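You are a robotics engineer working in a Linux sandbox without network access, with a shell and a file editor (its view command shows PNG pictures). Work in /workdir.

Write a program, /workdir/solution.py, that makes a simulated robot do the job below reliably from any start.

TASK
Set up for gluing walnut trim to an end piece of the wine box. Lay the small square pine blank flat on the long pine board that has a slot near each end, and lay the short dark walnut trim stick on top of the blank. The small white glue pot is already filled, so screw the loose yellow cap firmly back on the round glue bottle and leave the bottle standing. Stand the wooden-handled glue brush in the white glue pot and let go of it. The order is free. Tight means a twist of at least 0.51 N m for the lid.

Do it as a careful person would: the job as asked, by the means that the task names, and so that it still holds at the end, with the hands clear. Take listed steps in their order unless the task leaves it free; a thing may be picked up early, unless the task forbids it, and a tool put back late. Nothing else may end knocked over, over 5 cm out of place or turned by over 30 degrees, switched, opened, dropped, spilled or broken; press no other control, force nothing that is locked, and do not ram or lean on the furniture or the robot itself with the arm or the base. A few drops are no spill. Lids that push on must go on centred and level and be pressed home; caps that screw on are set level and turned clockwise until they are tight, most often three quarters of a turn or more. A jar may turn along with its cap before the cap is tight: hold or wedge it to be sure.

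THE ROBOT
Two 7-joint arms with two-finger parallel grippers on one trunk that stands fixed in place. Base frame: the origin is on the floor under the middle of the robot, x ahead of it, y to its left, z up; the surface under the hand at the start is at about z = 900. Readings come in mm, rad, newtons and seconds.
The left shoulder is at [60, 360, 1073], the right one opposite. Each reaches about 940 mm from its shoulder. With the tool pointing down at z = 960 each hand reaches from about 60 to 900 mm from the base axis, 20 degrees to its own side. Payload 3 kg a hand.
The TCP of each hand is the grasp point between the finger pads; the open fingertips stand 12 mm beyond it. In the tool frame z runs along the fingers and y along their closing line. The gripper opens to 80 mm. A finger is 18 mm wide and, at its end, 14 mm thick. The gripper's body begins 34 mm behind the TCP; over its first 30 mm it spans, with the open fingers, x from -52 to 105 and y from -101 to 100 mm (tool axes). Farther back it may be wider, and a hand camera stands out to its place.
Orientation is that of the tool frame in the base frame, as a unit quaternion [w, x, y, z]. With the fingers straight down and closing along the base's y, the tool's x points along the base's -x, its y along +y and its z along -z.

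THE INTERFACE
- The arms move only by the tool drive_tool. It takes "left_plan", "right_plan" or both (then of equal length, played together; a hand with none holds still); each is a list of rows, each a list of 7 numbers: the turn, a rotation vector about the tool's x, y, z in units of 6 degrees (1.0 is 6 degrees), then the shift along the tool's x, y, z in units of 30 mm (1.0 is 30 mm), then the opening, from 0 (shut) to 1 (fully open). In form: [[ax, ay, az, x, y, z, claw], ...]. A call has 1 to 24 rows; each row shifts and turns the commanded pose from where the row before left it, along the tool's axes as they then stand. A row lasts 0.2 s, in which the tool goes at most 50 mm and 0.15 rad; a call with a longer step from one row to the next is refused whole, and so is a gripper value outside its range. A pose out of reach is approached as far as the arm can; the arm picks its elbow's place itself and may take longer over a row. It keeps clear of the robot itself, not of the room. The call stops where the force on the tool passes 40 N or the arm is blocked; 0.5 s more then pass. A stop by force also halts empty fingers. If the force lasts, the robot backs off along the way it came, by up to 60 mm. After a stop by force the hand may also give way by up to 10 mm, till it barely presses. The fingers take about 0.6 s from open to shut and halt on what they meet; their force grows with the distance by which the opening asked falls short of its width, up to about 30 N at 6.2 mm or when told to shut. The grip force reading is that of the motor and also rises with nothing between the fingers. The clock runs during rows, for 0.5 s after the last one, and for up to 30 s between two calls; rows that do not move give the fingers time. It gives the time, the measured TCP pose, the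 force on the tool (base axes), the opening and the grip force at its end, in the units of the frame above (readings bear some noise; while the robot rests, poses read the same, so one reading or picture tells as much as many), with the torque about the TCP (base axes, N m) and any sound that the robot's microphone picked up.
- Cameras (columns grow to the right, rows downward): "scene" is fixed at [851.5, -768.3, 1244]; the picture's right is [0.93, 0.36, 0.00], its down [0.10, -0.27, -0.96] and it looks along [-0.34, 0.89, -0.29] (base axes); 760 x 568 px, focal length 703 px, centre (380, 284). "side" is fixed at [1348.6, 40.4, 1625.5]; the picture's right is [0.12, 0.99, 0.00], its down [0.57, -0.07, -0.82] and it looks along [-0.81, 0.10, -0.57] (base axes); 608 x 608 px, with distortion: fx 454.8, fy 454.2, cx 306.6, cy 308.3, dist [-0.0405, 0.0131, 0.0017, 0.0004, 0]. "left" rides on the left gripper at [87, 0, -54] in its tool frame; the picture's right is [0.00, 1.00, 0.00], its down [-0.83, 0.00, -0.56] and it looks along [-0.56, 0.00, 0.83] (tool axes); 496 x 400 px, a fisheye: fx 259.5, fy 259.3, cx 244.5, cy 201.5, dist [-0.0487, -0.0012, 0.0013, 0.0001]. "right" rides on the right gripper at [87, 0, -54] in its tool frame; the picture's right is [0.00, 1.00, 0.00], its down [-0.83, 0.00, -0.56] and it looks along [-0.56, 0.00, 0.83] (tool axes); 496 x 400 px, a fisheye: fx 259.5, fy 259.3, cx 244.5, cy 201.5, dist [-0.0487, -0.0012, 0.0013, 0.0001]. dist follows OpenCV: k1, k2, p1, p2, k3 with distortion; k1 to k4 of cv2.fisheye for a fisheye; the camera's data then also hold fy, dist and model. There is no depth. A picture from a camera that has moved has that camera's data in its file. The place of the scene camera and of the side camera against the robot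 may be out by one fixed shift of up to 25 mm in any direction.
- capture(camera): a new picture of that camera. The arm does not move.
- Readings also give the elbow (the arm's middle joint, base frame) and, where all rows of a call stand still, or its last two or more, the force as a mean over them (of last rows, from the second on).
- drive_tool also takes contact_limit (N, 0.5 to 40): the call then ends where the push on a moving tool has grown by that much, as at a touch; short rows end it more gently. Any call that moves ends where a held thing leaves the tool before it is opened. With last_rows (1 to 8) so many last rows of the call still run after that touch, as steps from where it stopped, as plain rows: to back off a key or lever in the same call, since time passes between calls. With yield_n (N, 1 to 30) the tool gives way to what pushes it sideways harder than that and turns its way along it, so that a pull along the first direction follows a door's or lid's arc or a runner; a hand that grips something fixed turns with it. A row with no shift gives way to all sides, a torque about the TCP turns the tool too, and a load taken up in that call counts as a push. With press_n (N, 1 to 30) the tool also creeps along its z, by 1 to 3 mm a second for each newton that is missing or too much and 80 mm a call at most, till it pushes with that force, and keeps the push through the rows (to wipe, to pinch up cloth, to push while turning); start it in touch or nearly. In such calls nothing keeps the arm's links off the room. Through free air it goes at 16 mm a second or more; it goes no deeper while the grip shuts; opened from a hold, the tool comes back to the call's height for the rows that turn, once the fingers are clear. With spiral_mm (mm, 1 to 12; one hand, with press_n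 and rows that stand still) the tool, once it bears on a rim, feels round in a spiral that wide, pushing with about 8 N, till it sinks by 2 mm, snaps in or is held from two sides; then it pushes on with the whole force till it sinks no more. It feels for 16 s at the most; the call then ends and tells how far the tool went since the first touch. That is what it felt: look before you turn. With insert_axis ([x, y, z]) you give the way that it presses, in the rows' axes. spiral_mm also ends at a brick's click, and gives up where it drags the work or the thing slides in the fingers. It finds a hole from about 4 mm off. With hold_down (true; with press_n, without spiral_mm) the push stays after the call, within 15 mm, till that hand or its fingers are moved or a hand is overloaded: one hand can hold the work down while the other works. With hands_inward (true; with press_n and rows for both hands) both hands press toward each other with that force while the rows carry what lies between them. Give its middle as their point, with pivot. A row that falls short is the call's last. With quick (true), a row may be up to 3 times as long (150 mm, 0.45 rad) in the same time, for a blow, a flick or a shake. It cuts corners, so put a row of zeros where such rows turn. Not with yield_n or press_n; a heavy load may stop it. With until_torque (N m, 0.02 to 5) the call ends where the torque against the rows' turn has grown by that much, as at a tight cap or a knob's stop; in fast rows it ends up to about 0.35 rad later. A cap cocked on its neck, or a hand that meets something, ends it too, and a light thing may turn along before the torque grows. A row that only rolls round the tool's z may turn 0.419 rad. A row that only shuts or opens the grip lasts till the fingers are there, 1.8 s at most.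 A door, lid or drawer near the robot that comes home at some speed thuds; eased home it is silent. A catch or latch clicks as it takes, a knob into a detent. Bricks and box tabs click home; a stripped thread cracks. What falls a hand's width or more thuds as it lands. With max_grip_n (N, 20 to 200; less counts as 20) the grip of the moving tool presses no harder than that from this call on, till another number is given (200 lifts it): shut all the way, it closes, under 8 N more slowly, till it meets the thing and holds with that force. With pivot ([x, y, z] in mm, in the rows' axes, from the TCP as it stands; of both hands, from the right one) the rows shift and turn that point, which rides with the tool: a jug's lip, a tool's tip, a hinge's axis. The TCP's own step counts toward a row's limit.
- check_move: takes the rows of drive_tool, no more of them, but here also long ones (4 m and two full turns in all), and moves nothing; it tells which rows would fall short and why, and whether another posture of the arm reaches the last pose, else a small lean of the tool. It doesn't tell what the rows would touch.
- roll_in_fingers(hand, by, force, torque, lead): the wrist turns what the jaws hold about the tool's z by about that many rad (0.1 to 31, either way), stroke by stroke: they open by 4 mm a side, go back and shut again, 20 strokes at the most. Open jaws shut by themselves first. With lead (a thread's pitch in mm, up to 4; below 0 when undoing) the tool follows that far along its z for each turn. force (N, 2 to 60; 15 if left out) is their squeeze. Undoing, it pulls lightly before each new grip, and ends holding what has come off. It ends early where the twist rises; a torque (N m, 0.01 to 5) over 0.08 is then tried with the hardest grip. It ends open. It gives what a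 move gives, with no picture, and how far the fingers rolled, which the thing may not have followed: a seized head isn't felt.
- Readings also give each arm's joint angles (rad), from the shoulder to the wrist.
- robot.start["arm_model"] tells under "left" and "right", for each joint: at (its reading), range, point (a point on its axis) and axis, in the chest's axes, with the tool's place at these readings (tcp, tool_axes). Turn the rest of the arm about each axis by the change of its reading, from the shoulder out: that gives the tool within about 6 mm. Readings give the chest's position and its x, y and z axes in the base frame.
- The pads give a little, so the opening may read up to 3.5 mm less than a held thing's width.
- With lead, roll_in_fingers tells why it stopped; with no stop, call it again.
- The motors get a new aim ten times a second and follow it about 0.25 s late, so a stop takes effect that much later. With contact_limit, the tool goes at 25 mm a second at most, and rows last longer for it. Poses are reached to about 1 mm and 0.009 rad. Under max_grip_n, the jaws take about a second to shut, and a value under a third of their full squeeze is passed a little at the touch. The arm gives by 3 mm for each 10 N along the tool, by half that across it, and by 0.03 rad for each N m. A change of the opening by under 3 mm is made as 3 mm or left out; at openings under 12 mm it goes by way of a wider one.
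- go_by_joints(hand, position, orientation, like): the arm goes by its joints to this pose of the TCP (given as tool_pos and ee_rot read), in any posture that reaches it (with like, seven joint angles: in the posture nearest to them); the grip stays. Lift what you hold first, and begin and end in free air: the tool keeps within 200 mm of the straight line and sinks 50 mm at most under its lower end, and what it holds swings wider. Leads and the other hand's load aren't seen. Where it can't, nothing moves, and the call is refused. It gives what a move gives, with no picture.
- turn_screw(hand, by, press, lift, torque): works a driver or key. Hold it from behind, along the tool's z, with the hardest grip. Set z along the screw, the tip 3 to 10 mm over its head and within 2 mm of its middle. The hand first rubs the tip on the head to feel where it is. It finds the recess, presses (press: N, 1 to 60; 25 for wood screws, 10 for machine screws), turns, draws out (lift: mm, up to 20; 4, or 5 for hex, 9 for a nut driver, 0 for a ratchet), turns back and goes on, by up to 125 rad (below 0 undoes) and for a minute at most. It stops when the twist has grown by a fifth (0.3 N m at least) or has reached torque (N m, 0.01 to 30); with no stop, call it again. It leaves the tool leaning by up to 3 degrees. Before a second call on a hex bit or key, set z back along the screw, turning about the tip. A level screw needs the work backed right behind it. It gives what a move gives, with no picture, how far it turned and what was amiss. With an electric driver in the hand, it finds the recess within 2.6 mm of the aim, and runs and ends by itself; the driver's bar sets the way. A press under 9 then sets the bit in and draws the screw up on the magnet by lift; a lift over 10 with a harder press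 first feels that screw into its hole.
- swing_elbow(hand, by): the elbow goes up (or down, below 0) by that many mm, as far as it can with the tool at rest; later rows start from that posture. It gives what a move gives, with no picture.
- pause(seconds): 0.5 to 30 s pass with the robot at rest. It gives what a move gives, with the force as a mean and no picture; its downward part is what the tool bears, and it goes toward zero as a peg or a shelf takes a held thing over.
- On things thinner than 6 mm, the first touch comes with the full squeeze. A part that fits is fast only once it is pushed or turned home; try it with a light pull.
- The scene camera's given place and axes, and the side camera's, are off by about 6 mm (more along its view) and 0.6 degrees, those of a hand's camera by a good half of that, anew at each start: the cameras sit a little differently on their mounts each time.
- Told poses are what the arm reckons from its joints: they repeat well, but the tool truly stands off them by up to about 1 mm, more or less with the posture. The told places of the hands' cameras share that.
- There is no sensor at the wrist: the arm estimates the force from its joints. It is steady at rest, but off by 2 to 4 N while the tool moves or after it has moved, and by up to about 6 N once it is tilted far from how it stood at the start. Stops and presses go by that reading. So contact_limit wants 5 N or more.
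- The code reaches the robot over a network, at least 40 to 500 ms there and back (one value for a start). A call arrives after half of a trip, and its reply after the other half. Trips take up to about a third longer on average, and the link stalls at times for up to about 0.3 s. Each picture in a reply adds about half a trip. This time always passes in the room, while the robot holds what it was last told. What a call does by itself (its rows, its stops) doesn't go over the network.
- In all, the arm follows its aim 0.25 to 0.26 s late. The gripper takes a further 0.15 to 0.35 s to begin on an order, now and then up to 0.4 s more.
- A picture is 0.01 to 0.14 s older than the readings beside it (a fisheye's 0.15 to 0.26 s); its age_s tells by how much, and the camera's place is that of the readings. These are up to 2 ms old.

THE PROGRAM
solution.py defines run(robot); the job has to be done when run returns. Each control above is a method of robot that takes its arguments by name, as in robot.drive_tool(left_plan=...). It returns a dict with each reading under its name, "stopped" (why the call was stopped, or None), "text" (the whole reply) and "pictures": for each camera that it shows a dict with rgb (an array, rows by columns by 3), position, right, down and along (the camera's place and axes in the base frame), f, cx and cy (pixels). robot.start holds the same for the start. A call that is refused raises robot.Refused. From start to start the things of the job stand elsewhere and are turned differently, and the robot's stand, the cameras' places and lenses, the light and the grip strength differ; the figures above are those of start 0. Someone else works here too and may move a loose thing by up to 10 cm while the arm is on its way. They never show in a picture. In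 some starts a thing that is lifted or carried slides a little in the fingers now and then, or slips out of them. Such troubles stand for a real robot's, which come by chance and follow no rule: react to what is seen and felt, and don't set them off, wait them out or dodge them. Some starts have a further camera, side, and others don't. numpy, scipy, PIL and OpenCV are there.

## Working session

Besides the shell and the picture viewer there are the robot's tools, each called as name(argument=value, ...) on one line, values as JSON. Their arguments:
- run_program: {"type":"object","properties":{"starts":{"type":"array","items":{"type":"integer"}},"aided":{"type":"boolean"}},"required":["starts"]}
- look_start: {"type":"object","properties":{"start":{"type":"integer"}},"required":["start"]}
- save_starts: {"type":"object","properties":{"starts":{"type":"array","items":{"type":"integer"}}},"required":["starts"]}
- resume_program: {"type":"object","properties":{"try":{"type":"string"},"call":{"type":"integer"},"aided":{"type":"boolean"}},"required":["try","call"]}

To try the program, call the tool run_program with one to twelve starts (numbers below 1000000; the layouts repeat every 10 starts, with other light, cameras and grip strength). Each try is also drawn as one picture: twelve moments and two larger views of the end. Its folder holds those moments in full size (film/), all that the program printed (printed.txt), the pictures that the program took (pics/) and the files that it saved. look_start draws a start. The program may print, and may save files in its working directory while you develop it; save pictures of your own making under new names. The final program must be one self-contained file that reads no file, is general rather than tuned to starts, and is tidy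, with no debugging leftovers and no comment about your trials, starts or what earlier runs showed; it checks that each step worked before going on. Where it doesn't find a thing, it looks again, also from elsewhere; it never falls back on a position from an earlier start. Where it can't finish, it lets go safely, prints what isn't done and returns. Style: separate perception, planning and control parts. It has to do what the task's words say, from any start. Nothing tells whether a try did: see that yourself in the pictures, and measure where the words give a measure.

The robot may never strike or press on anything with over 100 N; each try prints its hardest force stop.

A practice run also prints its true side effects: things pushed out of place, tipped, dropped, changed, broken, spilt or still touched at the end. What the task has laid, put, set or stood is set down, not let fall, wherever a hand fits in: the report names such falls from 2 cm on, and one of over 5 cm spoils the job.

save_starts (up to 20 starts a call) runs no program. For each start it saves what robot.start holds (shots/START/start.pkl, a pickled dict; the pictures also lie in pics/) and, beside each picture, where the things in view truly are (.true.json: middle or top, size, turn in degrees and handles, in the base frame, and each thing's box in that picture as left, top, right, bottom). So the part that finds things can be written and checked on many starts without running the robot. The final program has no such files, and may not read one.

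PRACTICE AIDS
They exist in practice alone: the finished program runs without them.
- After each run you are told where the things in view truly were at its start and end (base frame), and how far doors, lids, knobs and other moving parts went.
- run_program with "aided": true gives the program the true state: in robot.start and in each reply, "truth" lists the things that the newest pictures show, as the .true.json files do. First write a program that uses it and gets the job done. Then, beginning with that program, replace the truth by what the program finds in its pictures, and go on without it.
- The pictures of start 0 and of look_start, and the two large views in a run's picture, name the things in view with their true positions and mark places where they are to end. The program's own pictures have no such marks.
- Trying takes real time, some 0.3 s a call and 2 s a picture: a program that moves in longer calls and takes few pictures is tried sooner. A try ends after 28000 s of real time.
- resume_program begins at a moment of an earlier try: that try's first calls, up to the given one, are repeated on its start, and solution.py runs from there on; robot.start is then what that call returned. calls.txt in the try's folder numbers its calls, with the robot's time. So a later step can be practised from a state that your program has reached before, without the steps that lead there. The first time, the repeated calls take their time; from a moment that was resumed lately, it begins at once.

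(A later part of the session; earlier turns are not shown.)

View /tmp/m_scene.png

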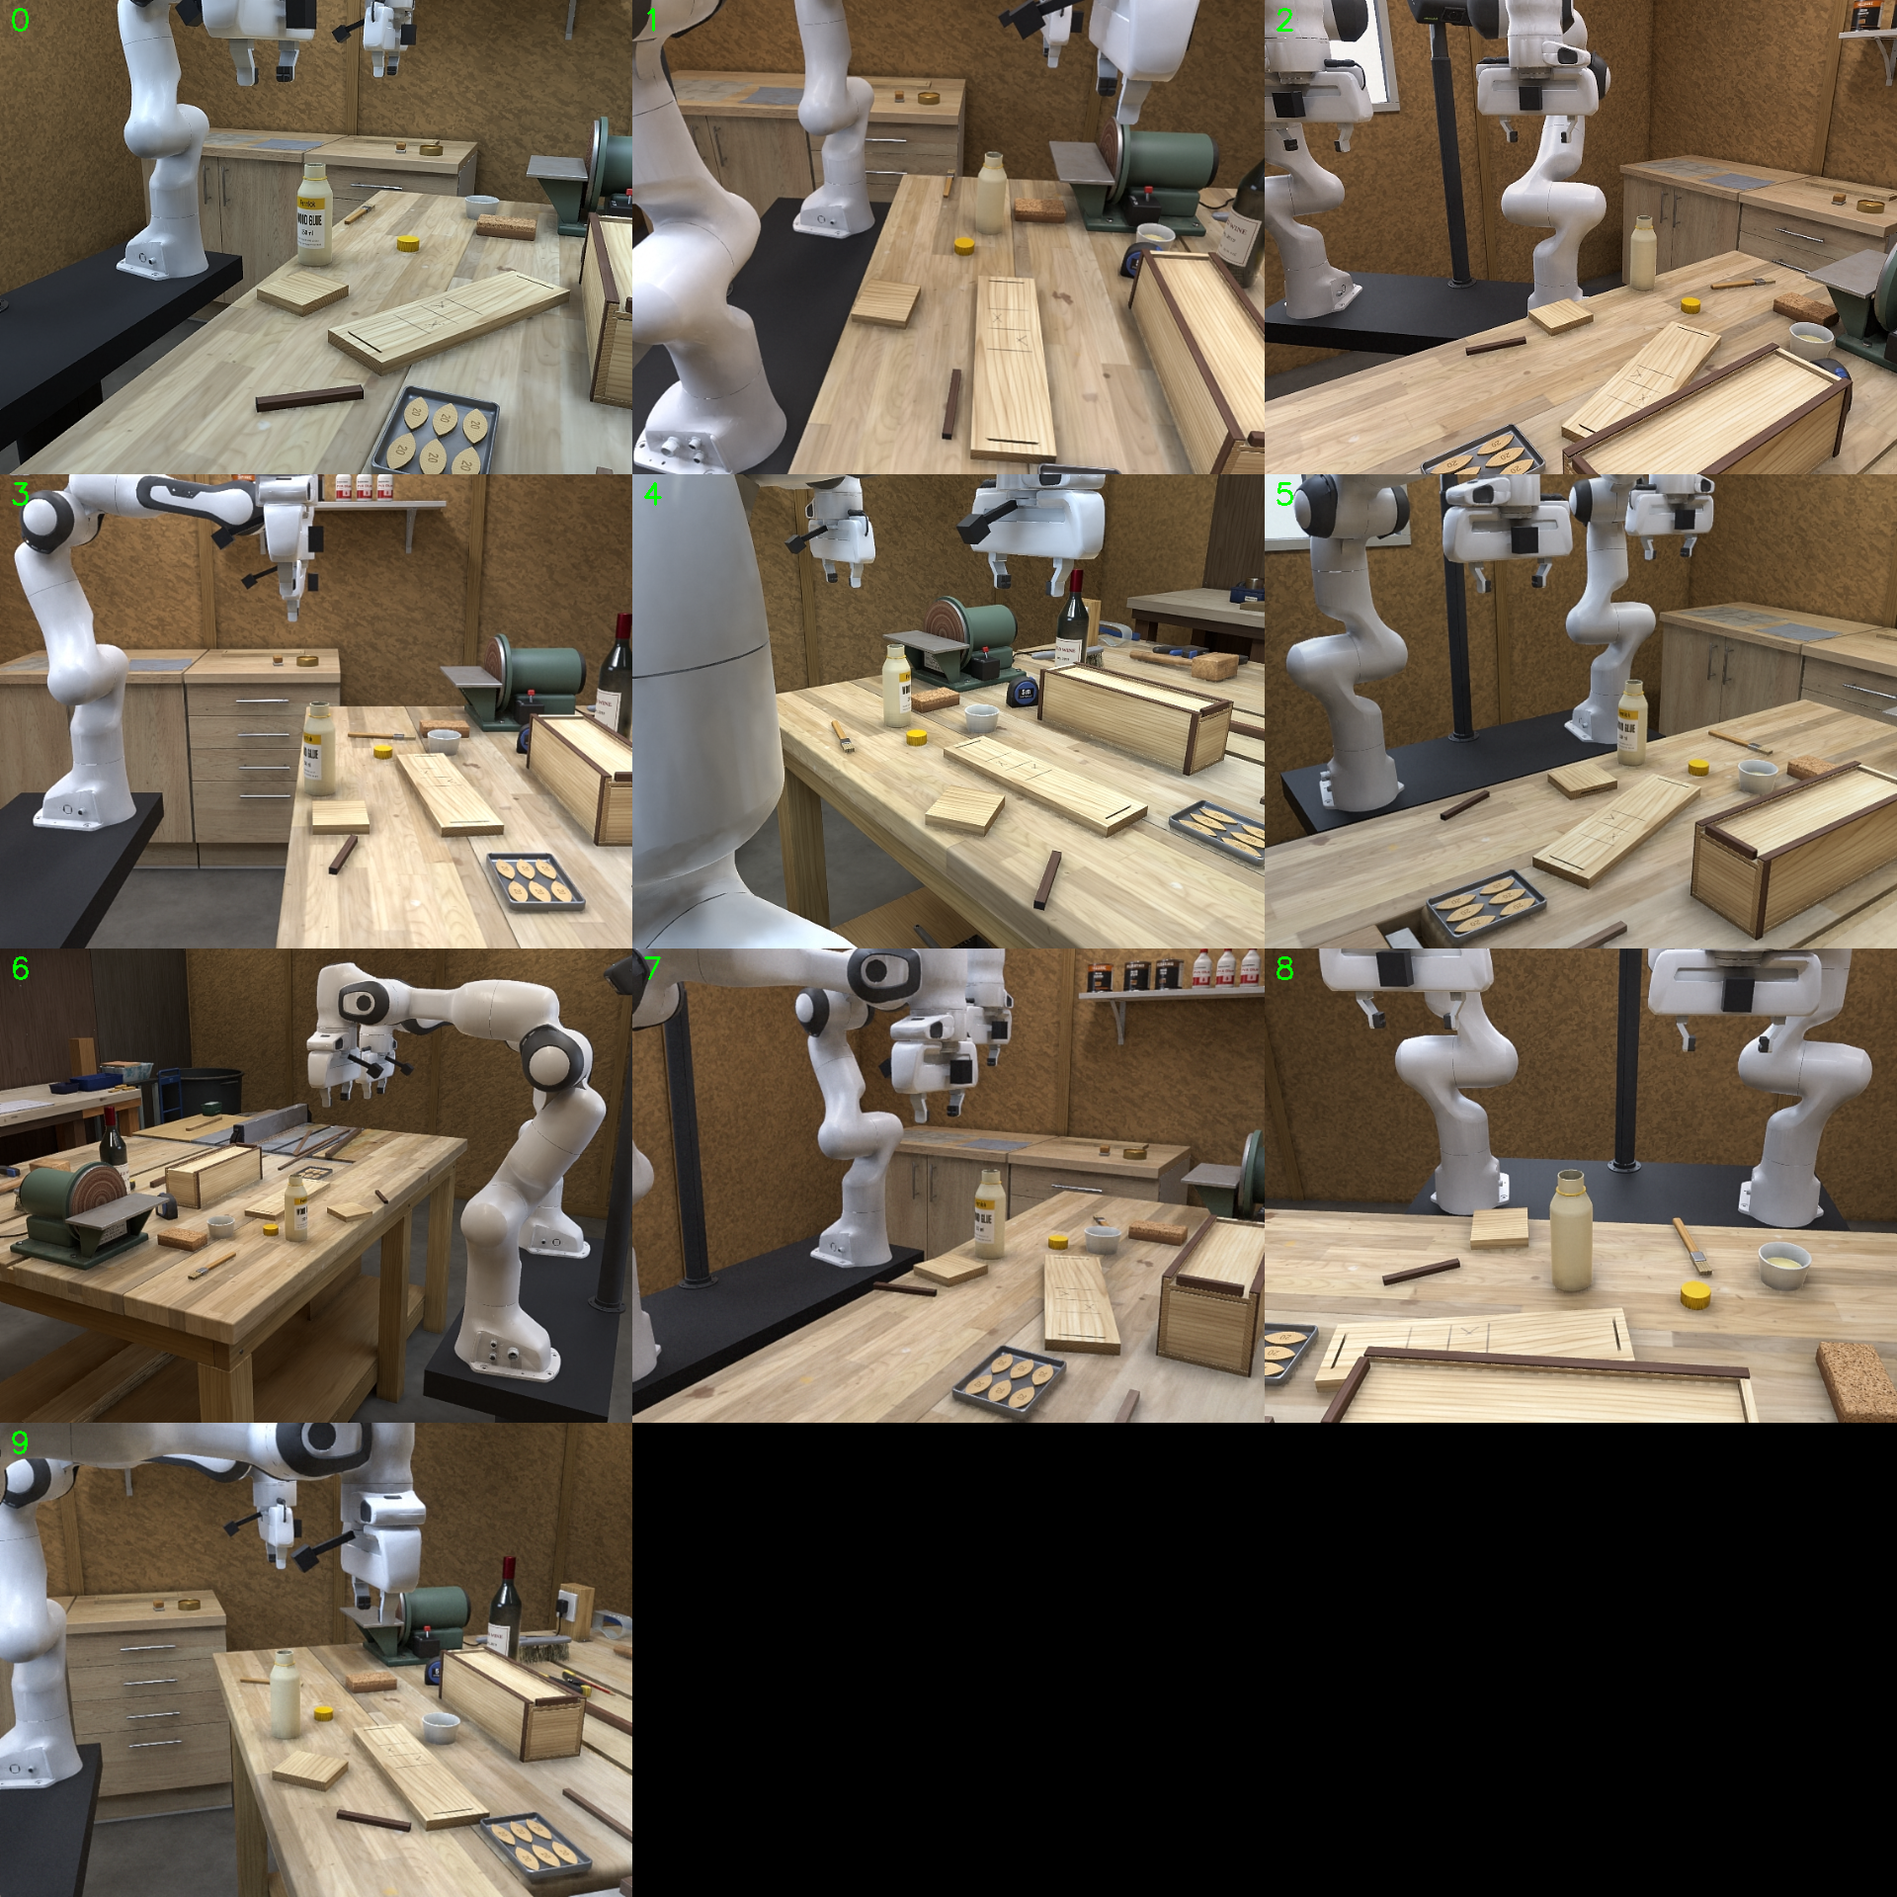

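View /tmp/m_side.png

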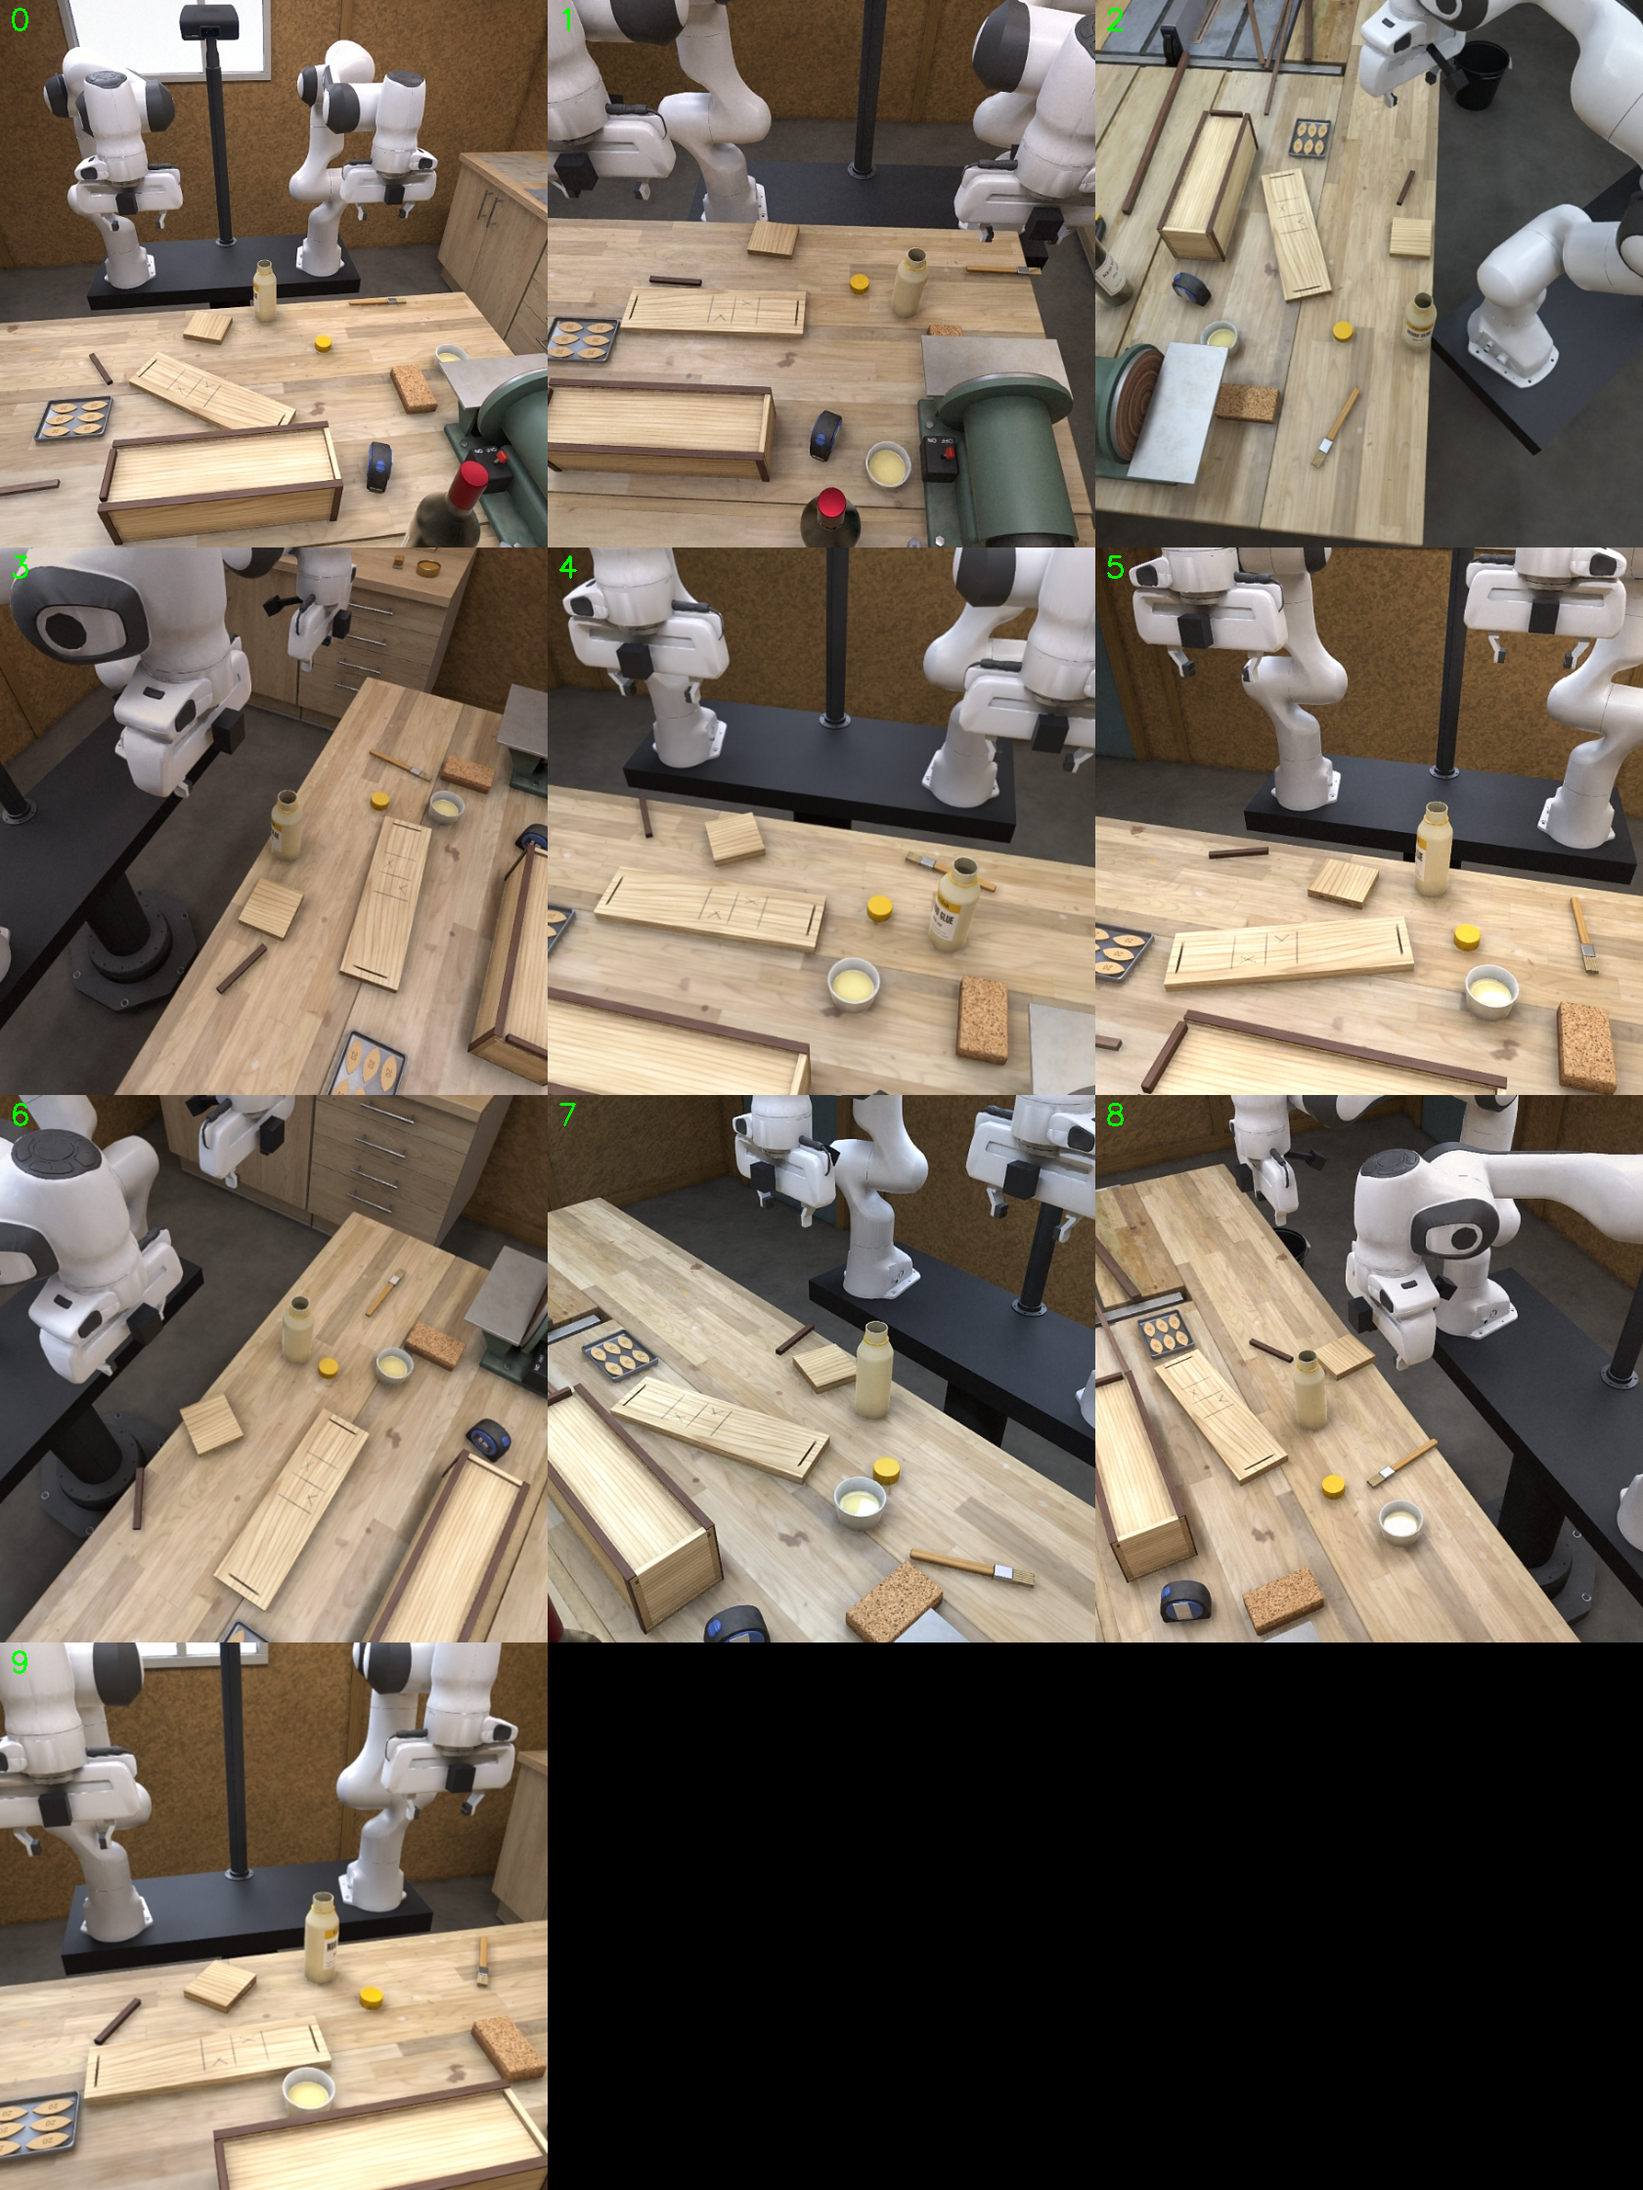

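View /tmp/m_left.png

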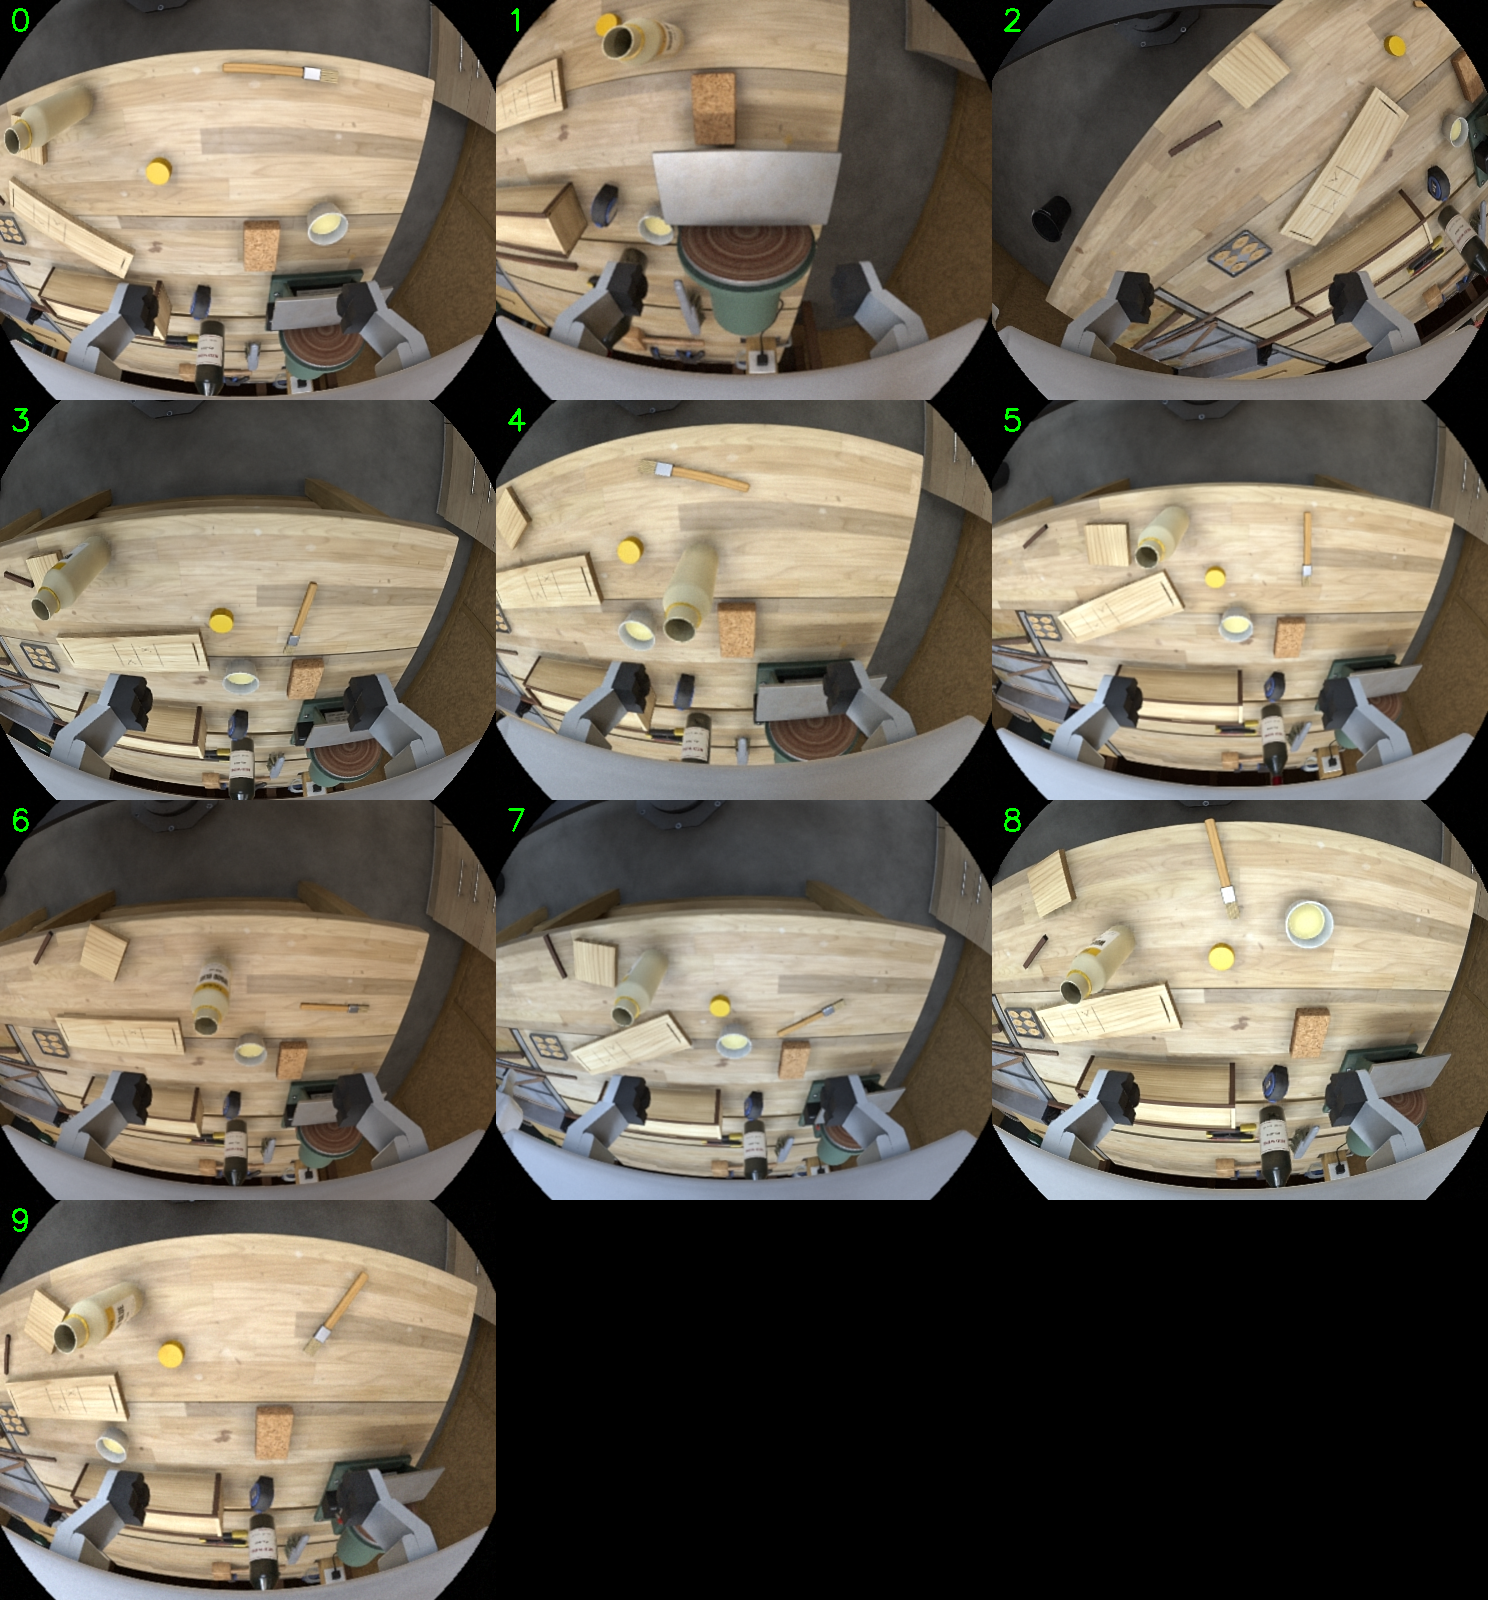

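```bash
cd /workdir; cat > crop.py <<'E'
import cv2,numpy as np
def c(s,cam,b,k):
    im=cv2.imread(f'shots/{s}/pics/000_{cam}.png')[b[1]:b[3],b[0]:b[2]]
    return cv2.resize(im,None,fx=k,fy=k,interpolation=cv2.INTER_CUBIC)
a=c(3,'scene',(230,0,430,200),3); b=c(5,'scene',(200,0,400,200),3); d=c(9,'scene',(270,30,530,290),600/260)
cv2.imwrite('/tmp/a.png',np.hstack([a,b,d[:600]]))
E
python3 crop.py
```

```text
(no output)
```

View /tmp/a.png

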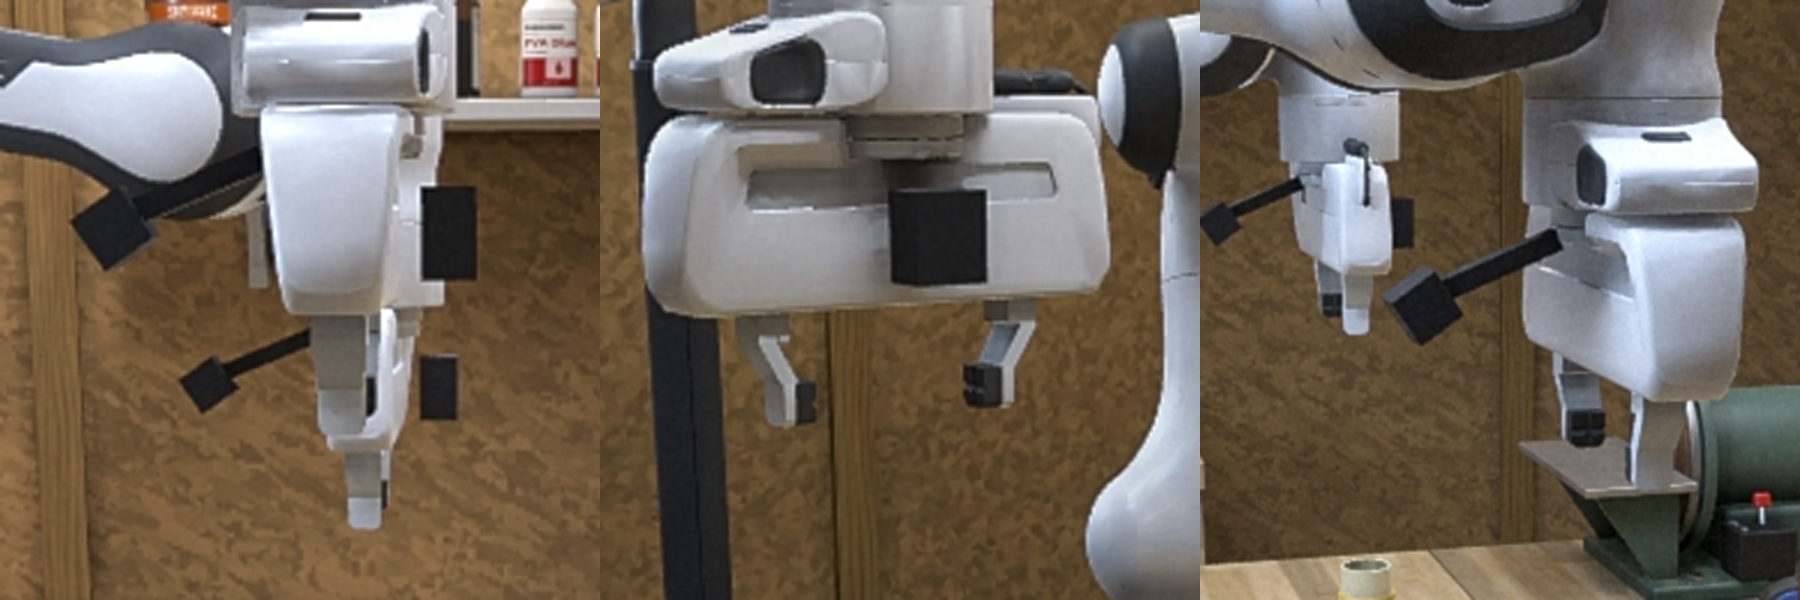

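```bash
mkdir -p /workdir/dev && cd /workdir/dev && cat > xl.py <<'E'
import numpy as np, cv2, time, pickle
from scipy.spatial.transform import Rotation as Rot
np.set_printoptions(precision=2, suppress=True, linewidth=160)
def unit(v):
    v=np.asarray(v,float); return v/np.linalg.norm(v)
def q2R(q): return Rot.from_quat([q[1],q[2],q[3],q[0]]).as_matrix()
def R2q(R):
    x,y,z,w=Rot.from_matrix(R).as_quat(); return [w,x,y,z]
def frame(z,x):
    z=unit(z); x=np.asarray(x,float); x=unit(x-z*(x@z)); return np.column_stack([x,np.cross(z,x),z])
def hd(deg): return np.array([np.cos(np.radians(deg)),np.sin(np.radians(deg)),0.])
UP=np.array([0,0,1.])
def rot(axis,deg): return Rot.from_rotvec(unit(axis)*np.radians(deg)).as_matrix()
def down(yaw,pitch=0):
    """fingers down, camera on the side opposite to yaw; pitch>0 leans fingers toward the camera side"""
    R=frame(-UP,-hd(yaw)); return R@rot([0,1,0],pitch)
class X:
    def __init__(s,robot):
        s.r=robot; s.last=robot.start; s.claw={h:min(1,robot.start[h+'_width']/80) for h in('left','right')}
        s.truth={}; s.note(robot.start)
    def note(s,rep):
        s.last={**s.last,**rep}
        for t in rep.get('truth',[]) or []:
            if isinstance(t,dict) and 'centre' in t: s.truth[t['name']]=t
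        return rep
    def pose(s,h): return np.array(s.last[h+'_tool_pos'],float),q2R(s.last[h+'_ee_rot'])
    def rows(s,h,way,claw=None,step=40,turn=0.14,n=None,start=None):
        p,R=start or s.pose(h); out=[]
        if claw is not None: s.claw[h]=claw
        for P,Q in way:
            P=np.asarray(P,float); rv=Rot.from_matrix(R.T@Q).as_rotvec()
            k=n or max(1,int(np.ceil(max(np.linalg.norm(P-p)/step,np.linalg.norm(rv)/turn))))
            d=(P-p)/k
            for i in range(k):
                out.append([*(rv/k/np.radians(6)),*(R.T@d/30),s.claw[h]]); R=R@Rot.from_rotvec(rv/k).as_matrix()
            p=P
        return [[float(v) for v in r] for r in out]
    def go(s,h,P,Q=None,claw=None,step=40,turn=0.14,show=False,**kw):
        if Q is None: Q=s.pose(h)[1]
        rows=s.rows(h,[(P,Q)],claw,step,turn)
        for i in range(0,len(rows),24):
            rep=s.note(s.r.drive_tool(**{h+'_plan':rows[i:i+24]},**kw))
            if rep['stopped']: break
        s.say(h,'go',P,Q,rep)
        if show: print(rep['text'])
        return rep
    def say(s,h,tag,P,Q,rep):
        p,R=s.pose(h)
        print(f"{tag} {h} t={s.last['t']} p={p} err={p-np.asarray(P)} rot={np.degrees(Rot.from_matrix(Q.T@R).as_rotvec())} F={s.last[h+'_ft_force']} M={s.last[h+'_moment']} w={s.last[h+'_width']} g={s.last[h+'_grasp_force']} stop={rep['stopped']} pics={list(rep.get('pictures',{}))}")
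    def grip(s,h,claw,n=1,**kw):
        s.claw[h]=claw; P,Q=s.pose(h)
        rep=s.note(s.r.drive_tool(**{h+'_plan':[[0,0,0,0,0,0,claw]]*n},**kw)); s.say(h,'grip',P,Q,rep); return rep
    def joints(s,h,P,Q,like=None):
        kw={} if like is None else {'like':[float(v) for v in like]}
        rep=s.note(s.r.go_by_joints(hand=h,position=[float(v) for v in P],orientation=[float(v) for v in R2q(Q)],**kw)); s.say(h,'joints',P,Q,rep); print('   q',s.last[h+'_joint angles']); return rep
    def cap(s,c): return s.note(s.r.capture(camera=c))['pictures'][c]
    def at(s,name): return np.array(s.truth[name]['centre'],float)
E
cat > e1.py <<'E'
def run(robot):
    x=X(robot)
    print(type(robot.start['truth']), str(robot.start['truth'])[:300]); print([a for a in dir(robot) if not a.startswith('_')])
    t=time.time()
    b=x.at('glue brush'); pot=x.at('glue pot'); lid=x.at('lid'); bot=x.at('round glue bottle'); bl=x.at('square pine blank')
    rep=x.go('left',[b[0]+30,b[1],1000],down(0),show=True); print(time.time()-t, rep.keys())
    rep=robot.capture(camera='left'); print(rep['text'],rep.keys(),time.time()-t)
    x.go('left',[pot[0]-60,pot[1],1060],down(0)); x.cap('left')
    x.go('left',[lid[0],lid[1]+30,980],down(0)); x.cap('left')
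    x.go('left',[lid[0],lid[1]+30,1120],down(0))
    x.go('left',[bot[0],bot[1],1120],down(0)); x.cap('left')
    x.go('left',[560,380,1200],down(0))
    x.go('right',[bl[0]+30,bl[1]-30,1100],down(0)); x.cap('right')
    rep=robot.check_move(right_plan=x.rows('right',[([900,300,950],down(0))],n=5)); print(rep)
    rep=robot.check_move(right_plan=x.rows('right',[([500,-200,1100],down(170))],n=5)); print(rep)
    rep=robot.pause(seconds=0.5); print(rep)
    x.joints('right',[500,-200,1100],down(60))
    print(x.last['text'])
    print(time.time()-t)
E
cat xl.py e1.py > ../solution.py
```

```text
(no output)
```

run_program(starts=[0], aided=true)

```text
start 0: the program ran to its end; ended at 23 s after 16 calls; force stops 0; side effects: none; picture: runs/002_start0/film.png
truly, at the start (base frame, mm): square pine blank middle [559.0, -42.0, 909.0], turned -20.0 degrees; pine board face top [781.0, -35.0, 918.0], turned 57.0 degrees; short walnut trim middle [670.0, -288.0, 905.0], turned 34.0 degrees; round glue bottle middle [518.0, 108.0, 984.0], turned -6.0 degrees; glue brush middle [499.0, 424.0, 905.0], turned 88.0 degrees; glue pot top [748.0, 516.0, 904.0], turned 82.0 degrees; black stand middle [3120.0, -1841.0, 457.0], turned -90.0 degrees; lid middle [650.0, 238.0, 910.0], turned -90.0 degrees; glue pot middle [748.0, 516.0, 920.0], turned 82.0 degrees; sanding block middle [810.0, 403.0, 915.0], turned 0.0 degrees; beech joining wafer middle [777.0, -276.0, 906.0], turned -87.0 degrees; slotted pine board middle [781.0, -35.0, 909.0], turned 57.0 degrees; beech joining wafer middle [805.0, -276.0, 906.0], turned -92.0 degrees; beech joining wafer middle [777.0, -338.0, 906.0], turned -94.0 degrees; shallow steel tray middle [805.0, -307.0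, 907.0], turned -90.0 degrees; beech joining wafer middle [833.0, -276.0, 906.0], turned -86.0 degrees
truly, at the end (base frame, mm): square pine blank middle [559.0, -42.0, 909.0], turned -20.0 degrees; pine board face top [781.0, -35.0, 918.0], turned 57.0 degrees; short walnut trim middle [670.0, -288.0, 905.0], turned 34.0 degrees; round glue bottle middle [518.0, 108.0, 984.0], turned -6.0 degrees; glue brush middle [499.0, 424.0, 905.0], turned 88.0 degrees; glue pot top [748.0, 516.0, 904.0], turned 82.0 degrees; lid middle [650.0, 238.0, 910.0], turned -90.0 degrees; beech joining wafer middle [777.0, -276.0, 906.0], turned -87.0 degrees; glue pot middle [748.0, 516.0, 920.0], turned 82.0 degrees; beech joining wafer middle [777.0, -338.0, 906.0], turned -94.0 degrees; beech joining wafer middle [805.0, -276.0, 906.0], turned -92.0 degrees; sanding block middle [810.0, 403.0, 915.0], turned 0.0 degrees; slotted pine board middle [781.0, -35.0, 909.0], turned 57.0 degrees; shallow steel tray middle [805.0, -307.0, 907.0], turned -90.0 degrees; beech joining wafer middle [805.0, -338.0, 906.0], turned -85.0 degrees; beech joining wafer middle [833.0, -276.0, 906.0], turned -86.0 degrees
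truly, parts that move: sanding disc turns from 0 (shut) to 360 (open) degrees: 0 at the start, 0 to 0 on the way, 0 at the end; sander switch turns from -22 (shut) to 22 (open) degrees: -22 at the start, -22 to -22 on the way, -22 at the end
: 'glue pot', 'top': [748.0, 516.0, 904.0], 'size': [42.0, 42.0], 'yaw': 82.0}, {'name': 'slotted pine board', 'centre': [781.0, -35.0, 909.0], 'size': [360.0, 100.0, 18.0], 'yaw': 57.0, 'tilt': 0, 'foot_top_z': [900.0, 918.0]}, {'name': 'lid', 'centre': [650.0, 238.0, 910.0], 'size': [40.0, 40.0, 20.0], 'yaw': -90.0, 'tilt': 0, 'foot_top_z': [900.0, 920.0]}, {'name': 'beech joining wafer', 'centre': [777.0, -276.0, 906.0], 'size': [56.0, 23.0, 4.0], 'yaw': -87.0, 'tilt': 0, 'foot_top_z': [904.0, 908.0]}, {'name': 'beech joining wafer', 'centre': [805.0, -276.0, 906.0], 'size': [56.0, 23.0, 4.0], 'yaw': -92.0, 'tilt': 0, 'foot_top_z': [904.0, 908.0]}, {'name': 'glue pot', 'centre': [748.0, 516.0, 920.0], 'size': [72.0, 70.0, 40.0], 'yaw': 82.0, 'tilt': 0, 'foot_top_z': [900.0, 940.0]}, {'name': 'beech joining wafer', 'centre': [833.0, -276.0, 906.0], 'size': [56.0, 23.0, 4.0], 'yaw': -86.0, 'tilt': 0, 'foot_top_z': [904.0, 908.0]}, {'name': 'shallow steel tray', 'centre': [805.0, -307.0, 907.0], 'size': [135.0, 95.0, 14.0], 'yaw': -90.0, 'tilt': 0, 'foot_top_z': [900.0, 914.0]}, {'name': 'sanding block', 'centre': [810.0, 403.0, 915.0], 'size': [110.0, 62.0, 30.0], 'yaw': 0.0, 'tilt': 0, 'foot_top_z': [900.0, 930.0]}, {'name': 'beech joining wafer', 'centre': [777.0, -338.0, 906.0], 'size': [56.0, 23.0, 4.0], 'yaw': -94.0, 'tilt': 0, 'foot_top_z': [904.0, 908.0]}, {'name': 'beech joining wafer', 'centre': [805.0, -338.0, 906.0], 'size': [56.0, 23.0, 4.0], 'yaw': -85.0, 'tilt': 0, 'foot_top_z': [904.0, 908.0]}], 'pictures': {}}
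joints right t=23.1 p=[ 499.7 -200.5 1099.8] err=[-0.3 -0.5 -0.2] rot=[-0.16  0.04 -0.  ] F=[-0.3, -0.7, 0.5] M=[0.07, -0.19, 0.0] w=80.1 g=0.0 stop=None pics=[]
   q [1.117, -0.349, -0.707, 2.274, -0.243, 1.148, -0.504]
t: 23.1
left_tool_pos: [561.7, 380.6, 1197.9]
left_ee_rot: [0.002, 0.001, 1.0, -0.004]
left_ft_force: [-0.5, 0.0, -2.9]
left_moment: [0.07, -0.13, -0.06]
left_width: 80.1
left_grasp_force: 0.0
left_joint angles: [0.028, -0.192, -0.066, 1.96, -0.003, 1.37, -0.038]
left_elbow: [80.0, 364.9, 1399.0]
right_tool_pos: [499.7, -200.5, 1099.8]
right_ee_rot: [-0.001, -0.5, 0.866, 0.001]
right_ft_force: [-0.3, -0.7, 0.5]
right_moment: [0.07, -0.19, 0.0]
right_width: 80.1
right_grasp_force: 0.0
right_joint angles: [1.117, -0.349, -0.707, 2.274, -0.243, 1.148, -0.504]
right_elbow: [86.9, -427.1, 1391.2]
chest position: [-0.0, -0.0, 1073.2]
chest axes: [[1.0, 0.0, 0.0], [0.0, 1.0, -0.0001], [0.0, 0.0001, 1.0]]
13.866191625595093
```

```bash
cd /workdir/runs/002_start0; ls . pics film; cut -c1-420 printed.txt | head -75; cat calls.txt | cut -c1-200
```

```text
.:
calls.txt
film
film.png
pics
printed.txt
solution.py

film:
00_0s.png
01_0s.png
02_5s.png
03_5s.png
04_10s.png
05_10s.png
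06_16s.png
07_16s.png
08_23s.png
09_23s.png
10_23s.png
11_23s.png

pics:
000_left.json
000_left.png
000_right.json
000_right.png
000_scene.json
000_scene.png
000_side.json
000_side.png
002_left.json
002_left.png
004_left.json
004_left.png
007_left.json
007_left.png
011_left.json
011_left.png
015_right.json
015_right.png
<class 'list'> [{'name': 'square pine blank', 'centre': [559.0, -42.0, 909.0], 'size': [90.0, 100.0, 18.0], 'yaw': -20.0, 'tilt': 0, 'foot_top_z': [900.0, 918.0]}, {'name': 'pine board face', 'top': [781.0, -35.0, 918.0], 'size': [300.0, 96.0], 'yaw': 57.0}, {'name': 'short walnut trim', 'centre': [670.0, -288.0, 
['Refused', 'start']
go left t=2.0 p=[ 528.2  424.  1000.5] err=[-0.8  0.   0.5] rot=[0.   0.   0.11] F=[-1.7, 1.9, -0.8] M=[-0.12, -0.27, 0.11] w=80.1 g=0.1 stop=None pics=[]
t: 2.0
left_tool_pos: [528.2, 424.0, 1000.5]
left_ee_rot: [0.0, 0.001, 1.0, 0.0]
left_ft_force: [-1.7, 1.9, -0.8]
left_moment: [-0.12, -0.27, 0.11]
left_width: 80.1
left_grasp_force: 0.1
left_joint angles: [-0.12, -0.131, -0.016, 2.416, -0.002, 0.855, -0.136]
left_elbow: [99.9, 366.0, 1396.9]
right_tool_pos: [567.7, -162.5, 1220.8]
right_ee_rot: [0.0, 0.0, 1.0, 0.0]
right_ft_force: [0.0, 0.1, 0.1]
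right_moment: [0.06, -0.06, 0.05]
right_width: 80.1
right_grasp_force: 0.0
right_joint angles: [0.278, -0.052, 0.089, 1.747, 0.005, 1.447, 0.368]
right_elbow: [121.0, -335.0, 1393.0]
left joints allow a turn about the tool's z of: [3.491, -2.269]
chest position: [-0.2, -0.1, 1073.2]
chest axes: [[1.0, 0.0, 0.0002], [0.0, 1.0, 0.0001], [-0.0002, -0.0001, 1.0]]
0.908423900604248 dict_keys(['stopped', 'text', 't', 'left_tool_pos', 'left_ee_rot', 'left_ft_force', 'left_moment', 'left_width', 'left_grasp_force', 'left_joint angles', 'left_elbow', 'right_tool_pos', 'right_ee_rot', 'right_ft_force', 'right_moment', 'right_width', 'right_grasp_force', 'right_joint angles', 'right_elbow', "left joints allow a turn about the tool's z of", 'chest position', 'chest axes', 'truth', 'p
taken dict_keys(['stopped', 'text', 'taken', 'truth', 'pictures']) 1.9255993366241455
go left t=4.7 p=[ 688.5  516.6 1060.1] err=[0.5 0.6 0.1] rot=[0.11 0.23 0.11] F=[-1.2, -0.8, -1.7] M=[0.25, -0.29, -0.09] w=80.1 g=0.1 stop=None pics=[]
go left t=7.8 p=[650.7 267.6 978.6] err=[ 0.7 -0.4 -1.4] rot=[-0.23  0.   -0.23] F=[-1.2, 0.3, 0.4] M=[0.05, -0.12, 0.02] w=80.1 g=0.0 stop=None pics=[]
go left t=10.2 p=[ 649.5  268.6 1120.5] err=[-0.5  0.6  0.5] rot=[-0.11 -0.11 -0.11] F=[-0.6, 0.6, -2.2] M=[-0.05, -0.02, 0.13] w=80.1 g=0.1 stop=None pics=[]
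go left t=12.4 p=[ 517.5  108.  1119.7] err=[-0.5  0.  -0.3] rot=[-0.23 -0.11 -0.11] F=[-1.0, 0.4, -0.9] M=[0.04, -0.13, 0.03] w=80.1 g=0.0 stop=None pics=[]
go left t=15.7 p=[ 561.7  381.  1198.8] err=[ 1.7  1.  -1.2] rot=[ 0.69 -0.23  0.23] F=[0.5, -0.8, -0.4] M=[0.08, -0.1, 0.0] w=80.1 g=0.1 stop=None pics=[]
go right t=17.4 p=[ 589.1  -71.7 1100. ] err=[0.1 0.3 0. ] rot=[0.11 0.   0.11] F=[-1.5, -0.3, 0.4] M=[0.11, -0.26, -0.05] w=80.1 g=0.1 stop=None pics=[]
{'stopped': None, 'text': 'right hand would fall short: row 3, 4, 5 (row 3: the arm is stretched; short by 101.0 mm and 0.0 rad; no clear posture reaches the last pose from here)', 'right hand would fall short': 'row 3, 4, 5 (row 3: the arm is stretched; short by 101.0 mm and 0.0 rad; no clear posture reaches the last pose from here)', 'truth': [{'name': 'square pine blank', 'centre': [559.0, -42.0, 909.0], 'size': [
{'stopped': None, 'text': 'every row is in reach', 'every row is in reach': '', 'truth': [{'name': 'square pine blank', 'centre': [559.0, -42.0, 909.0], 'size': [90.0, 100.0, 18.0], 'yaw': -20.0, 'tilt': 0, 'foot_top_z': [900.0, 918.0]}, {'name': 'pine board face', 'top': [781.0, -35.0, 918.0], 'size': [300.0, 96.0], 'yaw': 57.0}, {'name': 'short walnut trim', 'centre': [670.0, -288.0, 905.0], 'size': [110.0, 12.0, 1
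{'stopped': None, 'text': 't: 20.5\nleft_tool_pos: [561.4, 380.7, 1198.6]\nleft_ee_rot: [0.002, 0.001, 1.0, -0.004]\nleft_ft_force: [0.1, 0.5, -1.7]\nleft_mean force: [0.1, 0.54, -1.65]\nleft_moment: [-0.18, 0.0, 0.06]\nleft_width: 80.1\nleft_grasp_force: 0.1\nleft_joint angles: [0.028, -0.192, -0.066, 1.958, -0.003, 1.372, -0.038]\nleft_elbow: [80.0, 364.9, 1399.0]\nright_tool_pos: [589.1, -71.8, 1100.2]\nright_ee_r
joints right t=23.1 p=[ 499.7 -200.5 1099.8] err=[-0.3 -0.5 -0.2] rot=[-0.16  0.04 -0.  ] F=[-0.3, -0.7, 0.5] M=[0.07, -0.19, 0.0] w=80.1 g=0.0 stop=None pics=[]
   q [1.117, -0.349, -0.707, 2.274, -0.243, 1.148, -0.504]
t: 23.1
left_tool_pos: [561.7, 380.6, 1197.9]
left_ee_rot: [0.002, 0.001, 1.0, -0.004]
left_ft_force: [-0.5, 0.0, -2.9]
left_moment: [0.07, -0.13, -0.06]
left_width: 80.1
left_grasp_force: 0.0
left_joint angles: [0.028, -0.192, -0.066, 1.96, -0.003, 1.37, -0.038]
left_elbow: [80.0, 364.9, 1399.0]
right_tool_pos: [499.7, -200.5, 1099.8]
right_ee_rot: [-0.001, -0.5, 0.866, 0.001]
right_ft_force: [-0.3, -0.7, 0.5]
right_moment: [0.07, -0.19, 0.0]
right_width: 80.1
right_grasp_force: 0.0
right_joint angles: [1.117, -0.349, -0.707, 2.274, -0.243, 1.148, -0.504]
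right_elbow: [86.9, -427.1, 1391.2]
chest position: [-0.0, -0.0, 1073.2]
chest axes: [[1.0, 0.0, 0.0], [0.0, 1.0, -0.0001], [0.0, 0.0001, 1.0]]
13.866191625595093
1 2.0 s drive_tool
2 2.5 s capture
3 4.7 s drive_tool
4 5.2 s capture
5 7.8 s drive_tool
6 8.2 s capture
7 10.2 s drive_tool
8 12.4 s drive_tool
9 12.9 s capture
10 15.7 s drive_tool
11 17.4 s drive_tool
12 17.9 s capture
13 18.6 s check_move
14 19.0 s check_move
15 20.5 s pause
16 23.1 s go_by_joints
```

```bash
cd /workdir; cat > mm.py <<'E'
import sys,cv2,numpy as np,glob
# usage: mm.py out ncols scale files...
out,n,k=sys.argv[1],int(sys.argv[2]),float(sys.argv[3])
ims=[]
for f in sys.argv[4:]:
    im=cv2.imread(f); im=cv2.resize(im,None,fx=k,fy=k,interpolation=cv2.INTER_CUBIC if k>1 else cv2.INTER_AREA)
    cv2.putText(im,f.split('/')[-1][:-4],(5,16),0,0.5,(0,255,0),1); ims.append(im)
H=max(i.shape[0] for i in ims); W=max(i.shape[1] for i in ims)
ims=[cv2.copyMakeBorder(i,0,H-i.shape[0],0,W-i.shape[1],0) for i in ims]
while len(ims)%n: ims.append(ims[0]*0)
cv2.imwrite(out,np.vstack([np.hstack(ims[i:i+n]) for i in range(0,len(ims),n)]))
E
python3 mm.py /tmp/a.png 3 1.3 runs/002_start0/pics/0{02,04,07,11}_left.png runs/002_start0/pics/015_right.png
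```

```text
(no output)
```

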